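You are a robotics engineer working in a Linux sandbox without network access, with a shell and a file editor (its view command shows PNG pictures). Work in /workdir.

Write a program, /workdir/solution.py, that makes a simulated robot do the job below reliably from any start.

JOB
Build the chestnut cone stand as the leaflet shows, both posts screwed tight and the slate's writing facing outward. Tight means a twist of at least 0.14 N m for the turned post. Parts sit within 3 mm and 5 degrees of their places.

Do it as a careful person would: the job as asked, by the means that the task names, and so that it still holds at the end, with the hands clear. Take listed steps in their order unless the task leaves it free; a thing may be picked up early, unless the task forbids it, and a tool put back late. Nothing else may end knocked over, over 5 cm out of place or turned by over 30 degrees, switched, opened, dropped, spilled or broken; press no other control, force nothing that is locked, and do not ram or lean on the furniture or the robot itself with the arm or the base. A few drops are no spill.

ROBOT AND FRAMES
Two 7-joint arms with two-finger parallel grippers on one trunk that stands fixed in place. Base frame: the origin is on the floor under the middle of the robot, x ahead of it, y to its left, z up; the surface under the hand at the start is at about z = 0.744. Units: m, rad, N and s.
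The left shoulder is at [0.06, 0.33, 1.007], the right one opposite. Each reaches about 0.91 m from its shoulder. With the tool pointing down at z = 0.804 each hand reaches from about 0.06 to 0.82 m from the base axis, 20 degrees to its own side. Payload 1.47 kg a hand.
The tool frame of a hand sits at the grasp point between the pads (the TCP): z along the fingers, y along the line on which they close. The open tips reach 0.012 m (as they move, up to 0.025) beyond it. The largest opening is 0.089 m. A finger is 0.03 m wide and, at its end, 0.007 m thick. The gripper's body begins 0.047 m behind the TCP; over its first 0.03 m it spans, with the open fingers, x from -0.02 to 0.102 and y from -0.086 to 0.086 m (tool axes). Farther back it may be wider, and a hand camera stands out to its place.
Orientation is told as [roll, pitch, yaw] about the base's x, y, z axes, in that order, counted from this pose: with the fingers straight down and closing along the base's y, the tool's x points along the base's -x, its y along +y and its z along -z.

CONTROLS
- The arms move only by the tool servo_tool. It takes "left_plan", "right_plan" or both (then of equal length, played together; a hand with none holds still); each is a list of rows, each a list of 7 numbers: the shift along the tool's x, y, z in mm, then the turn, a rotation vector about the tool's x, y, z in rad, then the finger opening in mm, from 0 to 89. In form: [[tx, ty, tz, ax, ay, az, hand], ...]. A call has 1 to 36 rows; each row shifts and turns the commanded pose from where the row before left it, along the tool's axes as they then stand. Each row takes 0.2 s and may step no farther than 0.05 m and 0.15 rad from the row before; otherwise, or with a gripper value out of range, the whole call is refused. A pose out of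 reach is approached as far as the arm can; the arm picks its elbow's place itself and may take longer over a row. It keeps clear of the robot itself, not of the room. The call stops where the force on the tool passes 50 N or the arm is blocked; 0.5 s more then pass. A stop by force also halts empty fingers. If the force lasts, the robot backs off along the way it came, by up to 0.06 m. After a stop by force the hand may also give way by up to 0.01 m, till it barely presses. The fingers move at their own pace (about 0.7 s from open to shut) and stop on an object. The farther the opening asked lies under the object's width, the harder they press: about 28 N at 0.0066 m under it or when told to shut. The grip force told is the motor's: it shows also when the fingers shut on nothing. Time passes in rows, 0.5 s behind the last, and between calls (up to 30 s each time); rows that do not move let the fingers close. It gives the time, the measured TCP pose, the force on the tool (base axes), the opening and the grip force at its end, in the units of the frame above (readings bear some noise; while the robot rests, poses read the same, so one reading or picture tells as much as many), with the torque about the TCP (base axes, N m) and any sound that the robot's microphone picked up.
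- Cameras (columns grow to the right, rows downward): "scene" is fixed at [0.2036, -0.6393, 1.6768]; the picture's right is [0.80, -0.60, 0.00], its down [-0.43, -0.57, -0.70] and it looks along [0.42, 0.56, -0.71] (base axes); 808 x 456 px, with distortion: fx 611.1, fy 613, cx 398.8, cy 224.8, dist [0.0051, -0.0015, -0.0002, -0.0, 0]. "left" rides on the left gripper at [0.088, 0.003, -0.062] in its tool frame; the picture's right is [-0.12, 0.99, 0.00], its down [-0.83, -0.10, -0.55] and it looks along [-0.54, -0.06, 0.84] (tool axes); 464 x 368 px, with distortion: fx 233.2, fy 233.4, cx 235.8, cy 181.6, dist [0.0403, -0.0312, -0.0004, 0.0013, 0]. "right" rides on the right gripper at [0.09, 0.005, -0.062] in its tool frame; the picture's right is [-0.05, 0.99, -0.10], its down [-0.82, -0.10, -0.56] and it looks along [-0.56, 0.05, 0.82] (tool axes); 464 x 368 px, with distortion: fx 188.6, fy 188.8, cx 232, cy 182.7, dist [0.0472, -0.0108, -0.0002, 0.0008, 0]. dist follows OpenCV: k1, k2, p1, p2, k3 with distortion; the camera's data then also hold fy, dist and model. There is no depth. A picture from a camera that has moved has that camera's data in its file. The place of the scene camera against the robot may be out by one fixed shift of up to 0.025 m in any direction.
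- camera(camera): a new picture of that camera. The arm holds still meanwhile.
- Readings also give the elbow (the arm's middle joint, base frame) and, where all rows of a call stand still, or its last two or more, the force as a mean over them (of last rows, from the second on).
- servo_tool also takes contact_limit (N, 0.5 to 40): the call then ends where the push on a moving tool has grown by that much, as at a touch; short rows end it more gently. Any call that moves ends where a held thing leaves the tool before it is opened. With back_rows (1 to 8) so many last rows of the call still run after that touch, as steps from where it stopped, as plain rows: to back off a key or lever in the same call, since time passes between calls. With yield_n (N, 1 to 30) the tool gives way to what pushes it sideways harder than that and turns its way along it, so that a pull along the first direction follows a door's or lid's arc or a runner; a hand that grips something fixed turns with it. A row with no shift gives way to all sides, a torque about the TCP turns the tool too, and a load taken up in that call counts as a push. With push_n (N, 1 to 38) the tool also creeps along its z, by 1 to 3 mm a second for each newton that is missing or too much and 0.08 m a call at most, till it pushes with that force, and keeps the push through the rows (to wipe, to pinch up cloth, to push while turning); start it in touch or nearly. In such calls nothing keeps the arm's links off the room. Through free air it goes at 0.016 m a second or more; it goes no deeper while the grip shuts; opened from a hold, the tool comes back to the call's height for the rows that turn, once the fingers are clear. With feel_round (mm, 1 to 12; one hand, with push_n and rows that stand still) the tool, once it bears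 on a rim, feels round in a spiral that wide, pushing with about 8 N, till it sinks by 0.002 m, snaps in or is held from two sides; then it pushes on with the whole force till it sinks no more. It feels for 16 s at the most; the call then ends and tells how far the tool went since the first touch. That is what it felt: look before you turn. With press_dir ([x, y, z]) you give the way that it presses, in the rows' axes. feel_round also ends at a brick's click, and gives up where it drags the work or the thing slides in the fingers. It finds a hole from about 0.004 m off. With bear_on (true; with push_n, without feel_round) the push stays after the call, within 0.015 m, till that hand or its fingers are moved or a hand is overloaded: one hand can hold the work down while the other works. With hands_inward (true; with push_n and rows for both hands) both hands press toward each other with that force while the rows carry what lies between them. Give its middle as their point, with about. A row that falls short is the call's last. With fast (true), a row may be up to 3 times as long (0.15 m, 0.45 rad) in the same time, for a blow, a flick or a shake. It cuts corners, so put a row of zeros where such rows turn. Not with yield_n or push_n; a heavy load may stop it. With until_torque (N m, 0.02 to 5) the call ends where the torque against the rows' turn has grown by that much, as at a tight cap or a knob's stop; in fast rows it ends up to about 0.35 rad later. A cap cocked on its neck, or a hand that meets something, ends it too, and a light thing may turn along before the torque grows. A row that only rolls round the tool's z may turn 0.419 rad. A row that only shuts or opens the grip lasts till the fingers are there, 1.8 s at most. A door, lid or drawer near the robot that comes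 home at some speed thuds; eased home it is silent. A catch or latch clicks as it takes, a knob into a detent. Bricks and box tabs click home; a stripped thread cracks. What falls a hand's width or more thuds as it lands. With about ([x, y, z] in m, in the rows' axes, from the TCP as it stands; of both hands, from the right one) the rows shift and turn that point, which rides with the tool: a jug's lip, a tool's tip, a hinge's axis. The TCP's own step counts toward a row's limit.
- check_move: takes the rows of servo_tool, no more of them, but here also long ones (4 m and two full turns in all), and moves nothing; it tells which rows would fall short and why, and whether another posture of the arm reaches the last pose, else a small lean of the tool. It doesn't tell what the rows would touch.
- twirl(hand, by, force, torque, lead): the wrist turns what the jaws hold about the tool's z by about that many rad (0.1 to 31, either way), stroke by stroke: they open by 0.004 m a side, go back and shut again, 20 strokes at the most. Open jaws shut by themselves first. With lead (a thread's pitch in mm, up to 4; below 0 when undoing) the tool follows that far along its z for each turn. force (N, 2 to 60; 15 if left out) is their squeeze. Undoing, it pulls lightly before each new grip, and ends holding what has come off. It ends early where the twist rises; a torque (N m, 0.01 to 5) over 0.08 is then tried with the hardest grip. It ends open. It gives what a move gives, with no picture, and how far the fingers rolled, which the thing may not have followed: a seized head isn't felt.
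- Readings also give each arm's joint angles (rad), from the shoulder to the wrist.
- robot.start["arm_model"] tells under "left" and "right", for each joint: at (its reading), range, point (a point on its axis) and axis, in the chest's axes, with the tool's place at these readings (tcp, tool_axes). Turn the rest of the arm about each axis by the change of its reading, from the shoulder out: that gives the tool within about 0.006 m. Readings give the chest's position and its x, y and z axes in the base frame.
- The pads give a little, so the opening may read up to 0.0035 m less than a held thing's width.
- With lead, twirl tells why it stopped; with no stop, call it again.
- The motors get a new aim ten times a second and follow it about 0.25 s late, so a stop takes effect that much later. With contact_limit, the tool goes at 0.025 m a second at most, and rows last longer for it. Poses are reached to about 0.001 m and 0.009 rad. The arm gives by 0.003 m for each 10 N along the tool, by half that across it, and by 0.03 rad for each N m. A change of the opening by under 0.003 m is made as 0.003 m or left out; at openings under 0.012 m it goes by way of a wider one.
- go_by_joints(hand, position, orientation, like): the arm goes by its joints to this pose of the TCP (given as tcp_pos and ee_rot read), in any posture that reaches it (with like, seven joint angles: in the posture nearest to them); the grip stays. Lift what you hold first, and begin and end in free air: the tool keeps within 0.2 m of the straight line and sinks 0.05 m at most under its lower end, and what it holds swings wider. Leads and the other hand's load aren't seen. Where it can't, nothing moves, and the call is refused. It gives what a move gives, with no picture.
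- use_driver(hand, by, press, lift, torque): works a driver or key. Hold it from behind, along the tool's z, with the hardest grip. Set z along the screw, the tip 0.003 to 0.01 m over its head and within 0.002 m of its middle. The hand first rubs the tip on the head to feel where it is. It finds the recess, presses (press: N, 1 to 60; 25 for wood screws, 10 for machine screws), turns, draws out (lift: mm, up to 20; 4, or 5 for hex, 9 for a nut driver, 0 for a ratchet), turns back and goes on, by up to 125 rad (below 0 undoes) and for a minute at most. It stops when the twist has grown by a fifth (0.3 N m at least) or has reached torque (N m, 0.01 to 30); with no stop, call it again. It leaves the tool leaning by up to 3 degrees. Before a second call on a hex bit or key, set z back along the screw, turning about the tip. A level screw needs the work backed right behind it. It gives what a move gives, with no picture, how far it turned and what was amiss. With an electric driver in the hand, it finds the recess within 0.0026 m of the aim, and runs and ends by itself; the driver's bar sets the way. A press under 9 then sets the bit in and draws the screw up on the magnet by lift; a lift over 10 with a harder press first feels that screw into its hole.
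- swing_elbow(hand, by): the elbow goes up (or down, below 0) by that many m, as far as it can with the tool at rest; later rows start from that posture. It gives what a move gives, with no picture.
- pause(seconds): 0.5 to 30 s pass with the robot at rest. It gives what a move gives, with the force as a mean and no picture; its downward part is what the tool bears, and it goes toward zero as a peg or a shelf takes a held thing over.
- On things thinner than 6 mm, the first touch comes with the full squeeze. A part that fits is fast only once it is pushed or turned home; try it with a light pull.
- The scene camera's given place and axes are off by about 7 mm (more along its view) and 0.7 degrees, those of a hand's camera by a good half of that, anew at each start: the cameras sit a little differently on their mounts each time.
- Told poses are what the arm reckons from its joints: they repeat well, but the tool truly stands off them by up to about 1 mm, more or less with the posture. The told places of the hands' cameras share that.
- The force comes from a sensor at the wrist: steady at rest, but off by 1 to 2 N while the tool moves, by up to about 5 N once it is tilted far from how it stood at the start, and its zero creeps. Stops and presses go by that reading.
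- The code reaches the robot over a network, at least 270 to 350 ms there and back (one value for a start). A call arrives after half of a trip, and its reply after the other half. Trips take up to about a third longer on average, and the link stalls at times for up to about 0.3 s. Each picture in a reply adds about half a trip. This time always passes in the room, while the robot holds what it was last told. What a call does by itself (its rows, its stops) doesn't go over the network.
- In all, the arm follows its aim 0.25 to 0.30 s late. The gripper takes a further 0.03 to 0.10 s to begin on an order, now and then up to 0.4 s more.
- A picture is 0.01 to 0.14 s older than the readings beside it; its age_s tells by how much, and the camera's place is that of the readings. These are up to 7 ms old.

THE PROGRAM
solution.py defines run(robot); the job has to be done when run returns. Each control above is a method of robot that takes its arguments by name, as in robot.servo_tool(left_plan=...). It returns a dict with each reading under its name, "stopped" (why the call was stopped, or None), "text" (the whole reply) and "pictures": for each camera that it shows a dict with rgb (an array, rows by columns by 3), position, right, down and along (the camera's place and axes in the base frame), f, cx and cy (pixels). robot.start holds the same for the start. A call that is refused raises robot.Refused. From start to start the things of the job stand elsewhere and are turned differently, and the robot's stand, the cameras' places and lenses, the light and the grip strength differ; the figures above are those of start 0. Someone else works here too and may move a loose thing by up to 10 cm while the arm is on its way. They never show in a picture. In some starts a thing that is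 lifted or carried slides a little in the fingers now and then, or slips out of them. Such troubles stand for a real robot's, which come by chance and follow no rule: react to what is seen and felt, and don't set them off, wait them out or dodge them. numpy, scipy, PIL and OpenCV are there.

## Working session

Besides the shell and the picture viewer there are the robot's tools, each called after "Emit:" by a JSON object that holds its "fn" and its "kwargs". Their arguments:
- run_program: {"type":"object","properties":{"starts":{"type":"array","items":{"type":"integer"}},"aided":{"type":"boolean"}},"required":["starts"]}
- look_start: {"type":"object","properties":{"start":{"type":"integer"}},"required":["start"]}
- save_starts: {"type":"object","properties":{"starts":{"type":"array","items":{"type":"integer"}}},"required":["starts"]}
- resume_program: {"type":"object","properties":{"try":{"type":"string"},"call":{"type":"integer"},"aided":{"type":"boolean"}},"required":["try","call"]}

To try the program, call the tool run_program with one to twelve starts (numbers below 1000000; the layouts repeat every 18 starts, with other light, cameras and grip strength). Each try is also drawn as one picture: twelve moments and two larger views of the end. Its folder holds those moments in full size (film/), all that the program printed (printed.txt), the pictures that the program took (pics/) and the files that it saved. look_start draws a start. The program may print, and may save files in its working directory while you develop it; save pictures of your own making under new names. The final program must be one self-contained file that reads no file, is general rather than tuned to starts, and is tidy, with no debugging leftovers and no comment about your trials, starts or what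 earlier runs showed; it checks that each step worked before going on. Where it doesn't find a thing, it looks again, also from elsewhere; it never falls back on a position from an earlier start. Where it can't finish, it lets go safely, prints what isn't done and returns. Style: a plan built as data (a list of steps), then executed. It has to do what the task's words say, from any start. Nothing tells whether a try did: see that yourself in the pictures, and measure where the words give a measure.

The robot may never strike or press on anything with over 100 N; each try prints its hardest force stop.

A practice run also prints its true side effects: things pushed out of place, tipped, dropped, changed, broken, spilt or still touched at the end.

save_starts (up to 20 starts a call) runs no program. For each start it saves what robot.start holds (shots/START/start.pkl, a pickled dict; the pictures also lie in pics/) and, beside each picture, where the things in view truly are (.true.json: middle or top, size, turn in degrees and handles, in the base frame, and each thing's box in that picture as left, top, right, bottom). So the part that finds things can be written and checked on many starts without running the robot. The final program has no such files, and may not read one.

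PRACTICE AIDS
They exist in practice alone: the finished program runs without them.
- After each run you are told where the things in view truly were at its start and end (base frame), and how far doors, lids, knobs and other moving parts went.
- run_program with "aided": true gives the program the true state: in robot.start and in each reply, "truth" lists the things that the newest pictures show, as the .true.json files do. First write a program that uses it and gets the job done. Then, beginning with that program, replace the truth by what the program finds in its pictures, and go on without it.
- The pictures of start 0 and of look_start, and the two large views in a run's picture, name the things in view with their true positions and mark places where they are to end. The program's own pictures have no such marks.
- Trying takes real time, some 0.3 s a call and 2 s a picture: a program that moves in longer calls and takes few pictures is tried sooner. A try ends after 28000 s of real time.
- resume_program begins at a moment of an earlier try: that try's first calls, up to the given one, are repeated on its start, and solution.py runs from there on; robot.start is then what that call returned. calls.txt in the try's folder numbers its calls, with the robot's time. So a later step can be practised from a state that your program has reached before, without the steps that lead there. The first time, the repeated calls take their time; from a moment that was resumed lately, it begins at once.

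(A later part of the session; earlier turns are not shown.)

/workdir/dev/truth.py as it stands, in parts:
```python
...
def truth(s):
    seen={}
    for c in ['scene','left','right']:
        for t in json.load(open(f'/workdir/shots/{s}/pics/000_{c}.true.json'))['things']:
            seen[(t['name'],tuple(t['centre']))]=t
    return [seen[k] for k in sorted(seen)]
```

```bash
cd /workdir && cat dev/geo.py dev/geo2.py dev/truth.py dev/mont.py dev/an3.py
```

```text
import json,glob,cv2,numpy as np,pickle
from base import *
from scipy.optimize import least_squares
np.set_printoptions(precision=2,suppress=True,linewidth=200)
class V:
    def __init__(s,f):
        j=json.load(open(f[:-4]+'.json')); s.name=f.split('/')[-1][:-4]; s.h=s.name.split('_')[1]
        s.rgb=cv2.imread(f)[...,::-1].copy(); s.img=cv2.GaussianBlur(s.rgb.astype(np.float32),(0,0),0.6)
        s.p=np.array(j['position']); C=np.c_[j['right'],j['down'],j['along']]; u,_,vt=np.linalg.svd(C); s.C=u@vt
        s.f=np.array([j['f'],j['fy']]); s.c=np.array([j['cx'],j['cy']]); s.d=j['dist']
    def proj(s,P,m):
        X=((P-s.p)@s.C-m[:3]*1e-3)@rv(m[3:6]*1e-3); x=X[:,:2]/X[:,2:]; r2=(x*x).sum(1,keepdims=True); k1,k2,p1,p2,k3=s.d
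        r2=np.minimum(r2,3)
        xy=x[:,:1]*x[:,1:]
        x=x*(1+k1*r2+k2*r2*r2)+np.c_[2*p1*xy+p2*(r2+2*x[:,:1]**2),p1*(r2+2*x[:,1:]**2)+2*p2*xy]
        if len(m)>6: x=x*(1+m[6]*1e-3)+m[7:9]/s.f
        return x*s.f+s.c,X[:,2]
def seg(a,b,n,n1,n2):
    a,b=np.array(a,float),np.array(b,float); t=(np.arange(n)[:,None]+.5)/n
    return np.c_[a+(b-a)*t,np.tile(np.r_[unit(b-a),n1,n2],(n,1))]
def rect(cx,cy,L,W,z,n=(30,10),sg=1):
    Z=[0,0,1]
    return np.r_[seg([cx-L/2,cy-W/2,z],[cx+L/2,cy-W/2,z],n[0],Z,[0,-sg,0]),seg([cx-L/2,cy+W/2,z],[cx+L/2,cy+W/2,z],n[0],Z,[0,sg,0]),seg([cx-L/2,cy-W/2,z],[cx-L/2,cy+W/2,z],n[1],Z,[-sg,0,0]),seg([cx+L/2,cy-W/2,z],[cx+L/2,cy+W/2,z],n[1],Z,[sg,0,0])]
def low(r):
    r=r.copy(); r[:,6:9]=r[:,9:12]; return r
def ring(cx,cy,r,z,n=24):
    a=np.arange(n)*2*np.pi/n; c,s_,o=np.cos(a),np.sin(a),np.zeros(n)
    return np.c_[cx+r*c,cy+r*s_,o+z,-s_,c,o,o,o,o+1,c,s_,o]
def measure(v,uv,nn,R):
    t=np.arange(-R-1,R+1.01,0.25); 
    X=(uv[:,None]+nn[:,None]*t[None,:,None]).astype(np.float32)
    pr=cv2.remap(v.img,X[...,0],X[...,1],cv2.INTER_CUBIC)
    g=np.linalg.norm(pr[:,4:]-pr[:,:-4],axis=2); g=cv2.GaussianBlur(g,(7,1),1.5); t=t[2:-2]
    k=np.argmax(g*np.exp(-.5*(t/R)**2),1)
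    k=np.clip(k,2,len(t)-3); a=np.arange(len(k))
    for _ in range(6): k=np.clip(k+np.argmax(np.c_[g[a,k-1],g[a,k],g[a,k+1]],1)-1,1,len(t)-2)
    return t[k]+.25*np.clip(.5*(g[a,k-1]-g[a,k+1])/(g[a,k-1]+g[a,k+1]-2*g[a,k]-1e-6),-1,1),g[a,k]
def fit(views,model,par,free,mounts,freem,Rs=(8,5,3,2,2),out=None):
    hs=sorted(mounts) if freem else []; nm=len(mounts['left'])
    def un(x):
        p=dict(par); p.update(zip(free,x)); m=dict(mounts)
        for i,h in enumerate(hs): m[h]=x[len(free)+nm*i:len(free)+nm*i+nm]
        return p,m
    x=np.r_[[par[k] for k in free],np.ravel([mounts[h] for h in hs])]
    for R in Rs:
        p,m=un(x); obs=[]
        for v in views:
            M=model(p,v.p); P=M[:,:3]; uv,z=v.proj(P,m[v.h]); t=v.proj(P+M[:,3:6]*1e-4,m[v.h])[0]-uv
            nn=np.c_[t[:,1],-t[:,0]]/np.linalg.norm(t,axis=1)[:,None]; e=v.p-P; e/=np.linalg.norm(e,axis=1)[:,None]
            ok=(z>.05)&(uv[:,0]>6)&(uv[:,0]<458)&(uv[:,1]>6)&(uv[:,1]<228)&(np.maximum((e*M[:,6:9]).sum(1),(e*M[:,9:]).sum(1))>0.15)
            i=np.nonzero(ok)[0]
            if not len(i): continue
            d,g=measure(v,uv[i],nn[i],R); k=g>6
            obs.append((v,i[k],uv[i[k]]+nn[i[k]]*d[k,None],nn[i[k]]))
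        def res(x):
            p,m=un(x)
            return np.concatenate([((v.proj(model(p,v.p)[i,:3],m[v.h])[0]-u)*n).sum(1) for v,i,u,n in obs])
        r=least_squares(res,x,loss='cauchy',f_scale=max(0.4,R/5),max_nfev=12,x_scale='jac'); x=r.x
    p,m=un(x); print({k:round(float(p[k]),2) for k in free},m if freem else '','med res %.2f'%np.median(abs(r.fun)))
    if out:
        ims=[]
        for v,i,u,n in obs[:6]:
            im=cv2.resize(v.rgb[...,::-1],None,fx=4,fy=4,interpolation=cv2.INTER_CUBIC); q=v.proj(model(p,v.p)[i,:3],m[v.h])[0]*4+1.5
            for a in q: cv2.circle(im,tuple(np.round(a).astype(int)),1,(255,255,0),-1)
            c=np.clip(q.mean(0).astype(int),[300,200],[1556,1272]); ims.append(im[c[1]-200:c[1]+200,c[0]-300:c[0]+300])
        while len(ims)<6: ims.append(ims[0]*0)
        cv2.imwrite(out,np.vstack([np.hstack(ims[:3]),np.hstack(ims[3:])]))
    return p,m,obs
def world(M,t,R):
    M=M.copy(); M[:,:3]=(M[:,:3]@R.T+t)*1e-3
    for k in (3,6,9): M[:,k:k+3]=M[:,k:k+3]@R.T
    return M
def foot(p,cam):
    M=np.r_[rect(0,0,p['L'],p['W'],0),low(rect(0,0,p['L'],p['W'],-p['H'])),np.vstack([ring(k*p['pitch'],p['cy'],p['cr'],p['cz']) for k in(-1,0,1)]),rect(0,p['sy'],p['sl'],p['sw'],0,(20,2))]
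    return world(M,np.array([p['x'],p['y'],p['z']]),rz(np.radians(p['yaw'])))
def limb(prof,cam,ns):
    out=[]
    for (h0,r0),(h1,r1),n in zip(prof[:-1],prof[1:],ns):
        if not n: continue
        t=(np.arange(n)+.5)/n; h=h0+(h1-h0)*t; r=r0+(r1-r0)*t; k=(r1-r0)/(h1-h0)
        da=np.arccos(np.clip((r+k*(cam[2]-h))/np.hypot(*cam[:2]),-1,1))
        for sg in (1,-1):
            a=np.arctan2(cam[1],cam[0])+sg*da; P=np.c_[r*np.cos(a),r*np.sin(a),h]; e=cam-P; e/=np.linalg.norm(e,axis=1)[:,None]
            out.append(np.c_[P,k*np.cos(a),k*np.sin(a),np.ones(n),e,e])
    return np.vstack(out)
D='../runs/005_start16/pics/'
def vs(ns): return [V(glob.glob(D+'%03d_*.png'%n)[0]) for n in ns]
if __name__=='__main__':
    views=vs([5,8,11,13,17,22,26,28,32,37,42,47,52,57,62,111,114,117,121,123])
    par=dict(x=561,y=-6,z=773,yaw=153,L=351,W=119,H=25,pitch=80,cy=15,cr=11,cz=0,sy=-40,sl=136,sw=10)
    p,m,o=fit(views,foot,par,list(par),dict(left=np.zeros(6),right=np.zeros(6)),True,Rs=(10,8,5,3,2,2),out='../pics/a.png')
    pickle.dump((p,m),open('geo.pkl','wb'))
    for v,i,u,n in o:
        r=((v.proj(foot(p,v.p)[i,:3],m[v.h])[0]-u)*n).sum(1); k=abs(r)<1.5
        print(v.name,np.linalg.lstsq(n[k],r[k],rcond=None)[0],'%.2f'%np.median(abs(r)),end='; ')
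    print()
    fit(views,foot,p,list(par),{h:np.r_[m[h],0,0,0] for h in m},True,Rs=(2,2))
from geo import *
F,m=pickle.load(open('geo.pkl','rb')); S=1.032
def rev(prof,ns,rings,t,R,cam):
    c=R.T@(cam*1e3-t)/S; M=[limb(prof,c,ns)]
    for h,r,sg in rings:
        g=ring(0,0,r,h); g[:,6:9]*=sg; M.append(g)
    M=np.vstack(M); M[:,:3]*=S
    return world(M,t,R)
def stud(p,cam):
    R=rz(np.radians(F['yaw'])); t=np.array([F['x'],F['y'],F['z']])
    return np.vstack([rev([(0,p['r']),(6,p['r'])],[5],[(0,p['r'],0)],t+R@np.array([k*p['sx'],p['sy'],0])*S,R,cam) for k in(-1,1)])
fit(vs([8,22,32,37,42,47,52,57,62,117]),stud,dict(r=3.3,sx=148,sy=15),['r','sx','sy'],m,False,Rs=(6,4,2,2))
def post(p,cam):
    R=rz(np.radians(p['yaw']))@ry(np.radians(p['tilt']))
    prof=[(0,p['r0']),(p['hb'],p['r0']),(p['hb']+.01,p['r1']),(19,p['r1']),(27,p['r2']),(42,p['r3']),(p['hs']-3,p['r3']),(p['hs']+6,p['rp']),(p['hs']+14,p['rp'])]
    return rev(prof,[5,0,3,3,5,14,0,4],[(0,p['r0'],-1),(p['hb'],p['r0'],0),(p['hs']-.5,p['r3']-.7,0)],np.array([p['x'],p['y'],p['z']])-R[:,2]*51.5*S,R,cam)
par=dict(x=594,y=-266,z=761,yaw=-160,tilt=90.8,r0=13,hb=12,r1=12.5,r2=11,r3=12,hs=85,rp=5)
fit(vs([67,72,77,82,87,92]),post,par,list(par),m,False,out='../pics/a1.png')
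def rail(p,cam):
    M=np.r_[rect(0,0,p['L'],p['W'],0),low(rect(0,0,p['L'],p['W'],-p['H'])),np.vstack([ring(k*p['pitch'],0,p['r'],0) for k in(-1,0,1)]+[ring(k*p['px'],0,p['pr'],0,12) for k in(-1,1)])]
    M[:,:3]*=S
    return world(M,np.array([p['x'],p['y'],p['z']]),rz(np.radians(p['yaw'])))
par=dict(x=867,y=-76,z=760.6,yaw=-103,L=330,W=58,H=12,pitch=80,r=21,px=145,pr=6.5)
fit(vs([97,102,106,52]),rail,par,[k for k in par if k!='z'],m,False,out='../pics/a2.png')
def cone(p,cam):
    R=rz(np.radians(p['yaw']-90))@ry(np.radians(p['tilt']))
    return rev([(0,p['r0']),(p['L'],p['r1'])],[30],[(p['L'],p['r1'],1),(0,p['r0'],-1)],np.array([p['x'],p['y'],p['z']])-R[:,2]*80*S,R,cam)
par=dict(x=674,y=400,z=764,yaw=112,tilt=80,r0=1.5,r1=29,L=160)
fit(vs([154,159,163,136,140]),cone,par,list(par),m,False,out='../pics/a3.png')
def slate(p,cam):
    M=[rect(0,0,p['L'],p['T'],p['top']),low(rect(0,0,p['hl'],p['hw'],0)),low(rect(0,0,p['hl'],p['hw'],p['hh']))]
    M+=[seg([a*p['L']/2,b*p['T']/2,25],[a*p['L']/2,b*p['T']/2,p['top']],8,[0,b,0],[0,b,0]) for a in(-1,1) for b in (-1,1)]
    M=np.vstack(M);M[:,:3]*=S
    return world(M,np.array([p['x'],p['y'],748.6]),rz(np.radians(p['yaw'])))
par=dict(x=691,y=290,yaw=7,L=130,T=7,top=66,hl=150,hw=50,hh=16)
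fit(vs([127,131,136,140,145,150]),slate,par,list(par),m,False,out='../pics/a4.png')
cv2.imwrite('../pics/a.png',cv2.resize(np.vstack([cv2.imread(f'../pics/a{k}.png')[:400] for k in (1,2,3,4)]),None,fx=.75,fy=.75,interpolation=cv2.INTER_AREA))
import json
def truth(s):
    seen={}
    for c in ['scene','left','right']:
        for t in json.load(open(f'/workdir/shots/{s}/pics/000_{c}.true.json'))['things']:
            seen[(t['name'],tuple(t['centre']))]=t
    return [seen[k] for k in sorted(seen)]
import sys,cv2,numpy as np
out=sys.argv[1]; cols=int(sys.argv[2]); sc=float(sys.argv[3]); fs=sys.argv[4:]
ims=[]
for f in fs:
    im=cv2.imread(f)
    if 'scene' not in f and im.shape[:2]==(368,464): im=im[::-1,::-1].copy()
    im=cv2.resize(im,None,fx=sc,fy=sc,interpolation=cv2.INTER_CUBIC if sc>1 else cv2.INTER_AREA)
    cv2.putText(im,f.split('/')[-1][:-4],(3,12),0,0.45,(0,255,255),1)
    ims.append(im)
H=max(i.shape[0] for i in ims);W=max(i.shape[1] for i in ims)
rows=(len(ims)+cols-1)//cols
M=np.zeros((rows*H,cols*W,3),np.uint8)
for k,i in enumerate(ims): M[k//cols*H:k//cols*H+i.shape[0],k%cols*W:k%cols*W+i.shape[1]]=i
cv2.imwrite(out,M)
from base import *
k=Kin('right')
log=pickle.load(open('../runs/008_start16/log.pkl','rb'))
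def jac(q):
    p,R,E,W=k.fk(np.r_[q[None],q+1e-6*np.eye(7)])
    return p[0],R[0],np.c_[p[1:]-p[0],Rot.from_matrix(R[1:]@R[0].T).as_rotvec()].T*1e6,(E[1:]-E[0]).T*1e6
def track(q,p1,R1,n=20):
    p0,R0_,_,_=k.fk(q); w=Rot.from_matrix(R0_.T@R1).as_rotvec()
    for t in list(np.arange(1,n+1)/n)+[1,1]:
        p,R,J,_=jac(q); e=np.r_[p0+(p1-p0)*t-p,Rot.from_matrix(R0_@rv(w*t)@R.T).as_rotvec()]
        q=q+np.linalg.pinv(J)@e
    return q
for e in log:
    if e[0]!='c': continue
    _,q0,(p1,R1),qe,st,txt,dt=e
    pe,Re,Ee,_=k.fk(qe)
    q=track(q0,pe,Re); _,_,J,JE=jac(q); n=np.linalg.svd(J)[2][-1]; n*=np.sign(n[2])
    print(q0.round(1),'->',qe.round(1),'null %.2f'%(n@(qe-q)),'n.q %.2f'%(n@q),'dEz %.3f'%(JE[2]@n),'miss %.3f'%np.linalg.norm(pe-p1))
```

```bash
cd /workdir && python3 dev/mont.py pics/m.png 3 0.8 $(for i in 0 1 2 3 4 5 6 7 8; do echo shots/$i/pics/000_scene.png; done) && python3 dev/mont.py pics/m2.png 3 0.8 $(for i in 9 10 11 12 13 14 15 16 17; do echo shots/$i/pics/000_scene.png; done); cd dev; python3 -c "
from truth import *
for s in range(18):
    seen={}
    for ss in (s,s+18):
      for t in truth(ss): seen.setdefault((t['name'],round(t['centre'][0]/.06),round(t['centre'][1]/.06)),t) if ss==s else None
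    print(s,' | '.join('%s %.2f %.2f %d'%(t['name'].replace('stand ','')[:12],t['centre'][0],t['centre'][1],t['yaw']) for t in truth(s)))
"; cat ../shots/0/pics/000_scene.true.json | head -60
```

```text
0 holed rail 0.83 -0.01 95 | marble foot 0.56 -0.01 -133 | paper cone 0.71 0.39 106 | paper cone 0.73 0.22 78 | paper cone 0.74 0.31 88 | price slate 0.83 -0.30 88 | turned post 0.56 -0.31 163 | turned post 0.68 -0.34 129
1 holed rail 0.75 0.07 -80 | marble foot 0.48 0.12 -27 | paper cone 0.64 0.39 100 | paper cone 0.64 0.29 114 | paper cone 0.74 -0.29 -165 | price slate 0.62 0.49 2 | turned post 0.48 -0.18 -137 | turned post 0.54 -0.07 53
2 holed rail 0.88 -0.11 78 | marble foot 0.59 0.09 -10 | paper cone 0.69 0.43 87 | paper cone 0.71 0.37 73 | paper cone 0.72 0.27 83 | price slate 0.75 -0.35 114 | turned post 0.50 -0.28 -5 | turned post 0.72 -0.09 -44
3 holed rail 0.80 -0.12 87 | marble foot 0.55 -0.05 -138 | paper cone 0.68 0.20 108 | paper cone 0.70 0.30 -82 | paper cone 0.70 -0.37 153 | price slate 0.71 0.40 -175 | turned post 0.55 -0.50 97 | turned post 0.56 -0.29 133
4 holed rail 0.82 -0.15 71 | marble foot 0.59 0.03 163 | paper cone 0.69 -0.47 -17 | paper cone 0.71 0.23 87 | paper cone 0.71 0.29 93 | price slate 0.72 0.14 166 | slate holder 0.72 0.14 -14 | turned post 0.61 -0.18 131 | turned post 0.70 -0.12 9
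5 holed rail 0.84 0.04 83 | marble foot 0.62 0.10 -63 | paper cone 0.68 0.32 78 | paper cone 0.69 0.52 83 | paper cone 0.77 -0.29 11 | price slate 0.69 0.39 -176 | slate holder 0.69 0.39 4 | turned post 0.60 -0.25 -87 | turned post 0.86 -0.18 51
6 holed rail 0.75 -0.12 76 | marble foot 0.59 -0.04 52 | paper cone 0.70 0.28 88 | paper cone 0.72 0.37 95 | paper cone 0.73 0.20 94 | price slate 0.81 -0.38 113 | turned post 0.55 -0.36 -64 | turned post 0.68 -0.37 179
7 holed rail 0.86 0.09 -91 | marble foot 0.69 -0.00 -78 | paper cone 0.67 0.38 95 | paper cone 0.67 0.49 82 | paper cone 0.68 0.29 101 | price slate 0.86 -0.18 96 | turned post 0.57 -0.35 -71 | turned post 0.61 -0.22 -170
8 holed rail 0.73 -0.02 90 | marble foot 0.50 -0.11 -170 | paper cone 0.65 -0.32 5 | paper cone 0.69 0.30 72 | paper cone 0.71 0.38 -87 | price slate 0.71 0.22 -25 | turned post 0.48 -0.44 82 | turned post 0.48 -0.32 -179
9 holed rail 0.83 -0.06 -73 | marble foot 0.53 -0.01 168 | paper cone 0.66 0.24 81 | paper cone 0.68 0.40 99 | paper cone 0.81 -0.35 155 | price slate 0.69 0.33 -7 | slate holder 0.69 0.33 173 | turned post 0.66 -0.26 -73 | turned post 0.69 -0.39 -166
10 holed rail 0.86 -0.07 -92 | marble foot 0.57 -0.02 -10 | paper cone 0.71 0.26 89 | paper cone 0.72 0.34 110 | paper cone 0.72 0.17 87 | price slate 0.83 -0.44 101 | turned post 0.56 -0.26 -41 | turned post 0.67 -0.25 -179
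11 holed rail 0.82 -0.08 -95 | marble foot 0.70 -0.04 -93 | paper cone 0.70 0.22 78 | paper cone 0.71 0.31 87 | paper cone 0.71 -0.40 -172 | price slate 0.73 0.38 3 | turned post 0.52 -0.13 133 | turned post 0.61 0.05 79
12 holed rail 0.82 -0.15 84 | marble foot 0.57 -0.11 149 | paper cone 0.67 0.08 90 | paper cone 0.69 0.20 101 | paper cone 0.69 0.29 105 | price slate 0.70 -0.51 104 | turned post 0.46 -0.52 28 | turned post 0.58 -0.39 -4
13 holed rail 0.85 0.16 91 | marble foot 0.64 0.06 37 | paper cone 0.69 0.45 102 | paper cone 0.70 0.35 96 | paper cone 0.70 0.27 103 | price slate 0.83 -0.30 101 | turned post 0.65 -0.23 -162 | turned post 0.76 -0.31 91
14 holed rail 0.86 -0.05 -93 | marble foot 0.58 -0.01 -20 | paper cone 0.64 0.43 110 | paper cone 0.66 0.32 84 | paper cone 0.67 0.23 89 | price slate 0.77 -0.33 97 | turned post 0.52 -0.32 66 | turned post 0.66 -0.28 107
15 holed rail 0.83 -0.05 98 | marble foot 0.61 -0.02 -39 | paper cone 0.69 0.20 90 | paper cone 0.71 0.39 79 | paper cone 0.72 0.27 103 | price slate 0.85 -0.36 93 | turned post 0.47 -0.30 51 | turned post 0.66 -0.29 165
16 holed rail 0.87 -0.08 -103 | marble foot 0.56 -0.01 153 | paper cone 0.67 0.40 112 | paper cone 0.71 0.18 107 | paper cone 0.90 -0.35 180 | price slate 0.69 0.29 7 | slate holder 0.69 0.29 -173 | turned post 0.59 -0.27 -160 | turned post 0.68 -0.26 90
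17 holed rail 0.85 -0.15 -110 | marble foot 0.58 -0.10 -128 | paper cone 0.71 0.22 102 | paper cone 0.71 0.15 99 | paper cone 0.72 0.34 89 | price slate 0.86 -0.40 64 | turned post 0.49 -0.35 132 | turned post 0.71 -0.38 100
{"time_s": 0.0, "things": [{"name": "marble foot", "centre": [0.563, -0.015, 0.761], "size": [0.358, 0.121, 0.034], "yaw": -133.0, "tilt": 0, "foot_top_z": [0.744, 0.778], "box": [302, 221, 389, 334]}, {"name": "holed rail", "centre": [0.832, -0.015, 0.751], "size": [0.347, 0.061, 0.013], "yaw": 95.0, "tilt": 0, "foot_top_z": [0.744, 0.757], "box": [389, 185, 529, 294]}, {"name": "paper cone", "centre": [0.73, 0.222, 0.76], "size": [0.061, 0.061, 0.168], "yaw": 78.0, "tilt": 80, "foot_top_z": [0.716, 0.804], "box": [314, 162, 390, 206]}, {"name": "paper cone", "centre": [0.736, 0.307, 0.76], "size": [0.061, 0.061, 0.168], "yaw": 88.0, "tilt": 80, "foot_top_z": [0.716, 0.804], "box": [300, 139, 369, 188]}, {"name": "paper cone", "centre": [0.712, 0.391, 0.76], "size": [0.061, 0.061, 0.168], "yaw": 106.0, "tilt": 80, "foot_top_z": [0.716, 0.804], "box": [279, 122, 337, 178]}, {"name": "price slate", "centre": [0.829, -0.302, 0.782], "size": [0.137, 0.007, 0.063], "yaw": 88.0, "tilt": 0, "foot_top_z": [0.75, 0.814], "box": [529, 281, 593, 346]}, {"name": "turned post", "centre": [0.677, -0.335, 0.757], "size": [0.027, 0.027, 0.108], "yaw": 129.0, "tilt": 91, "foot_top_z": [0.743, 0.772], "box": [476, 373, 542, 400]}, {"name": "turned post", "centre": [0.555, -0.313, 0.757], "size": [0.027, 0.027, 0.108], "yaw": 163.0, "tilt": 91, "foot_top_z": [0.743, 0.772], "box": [420, 396, 477, 430]}]}
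```

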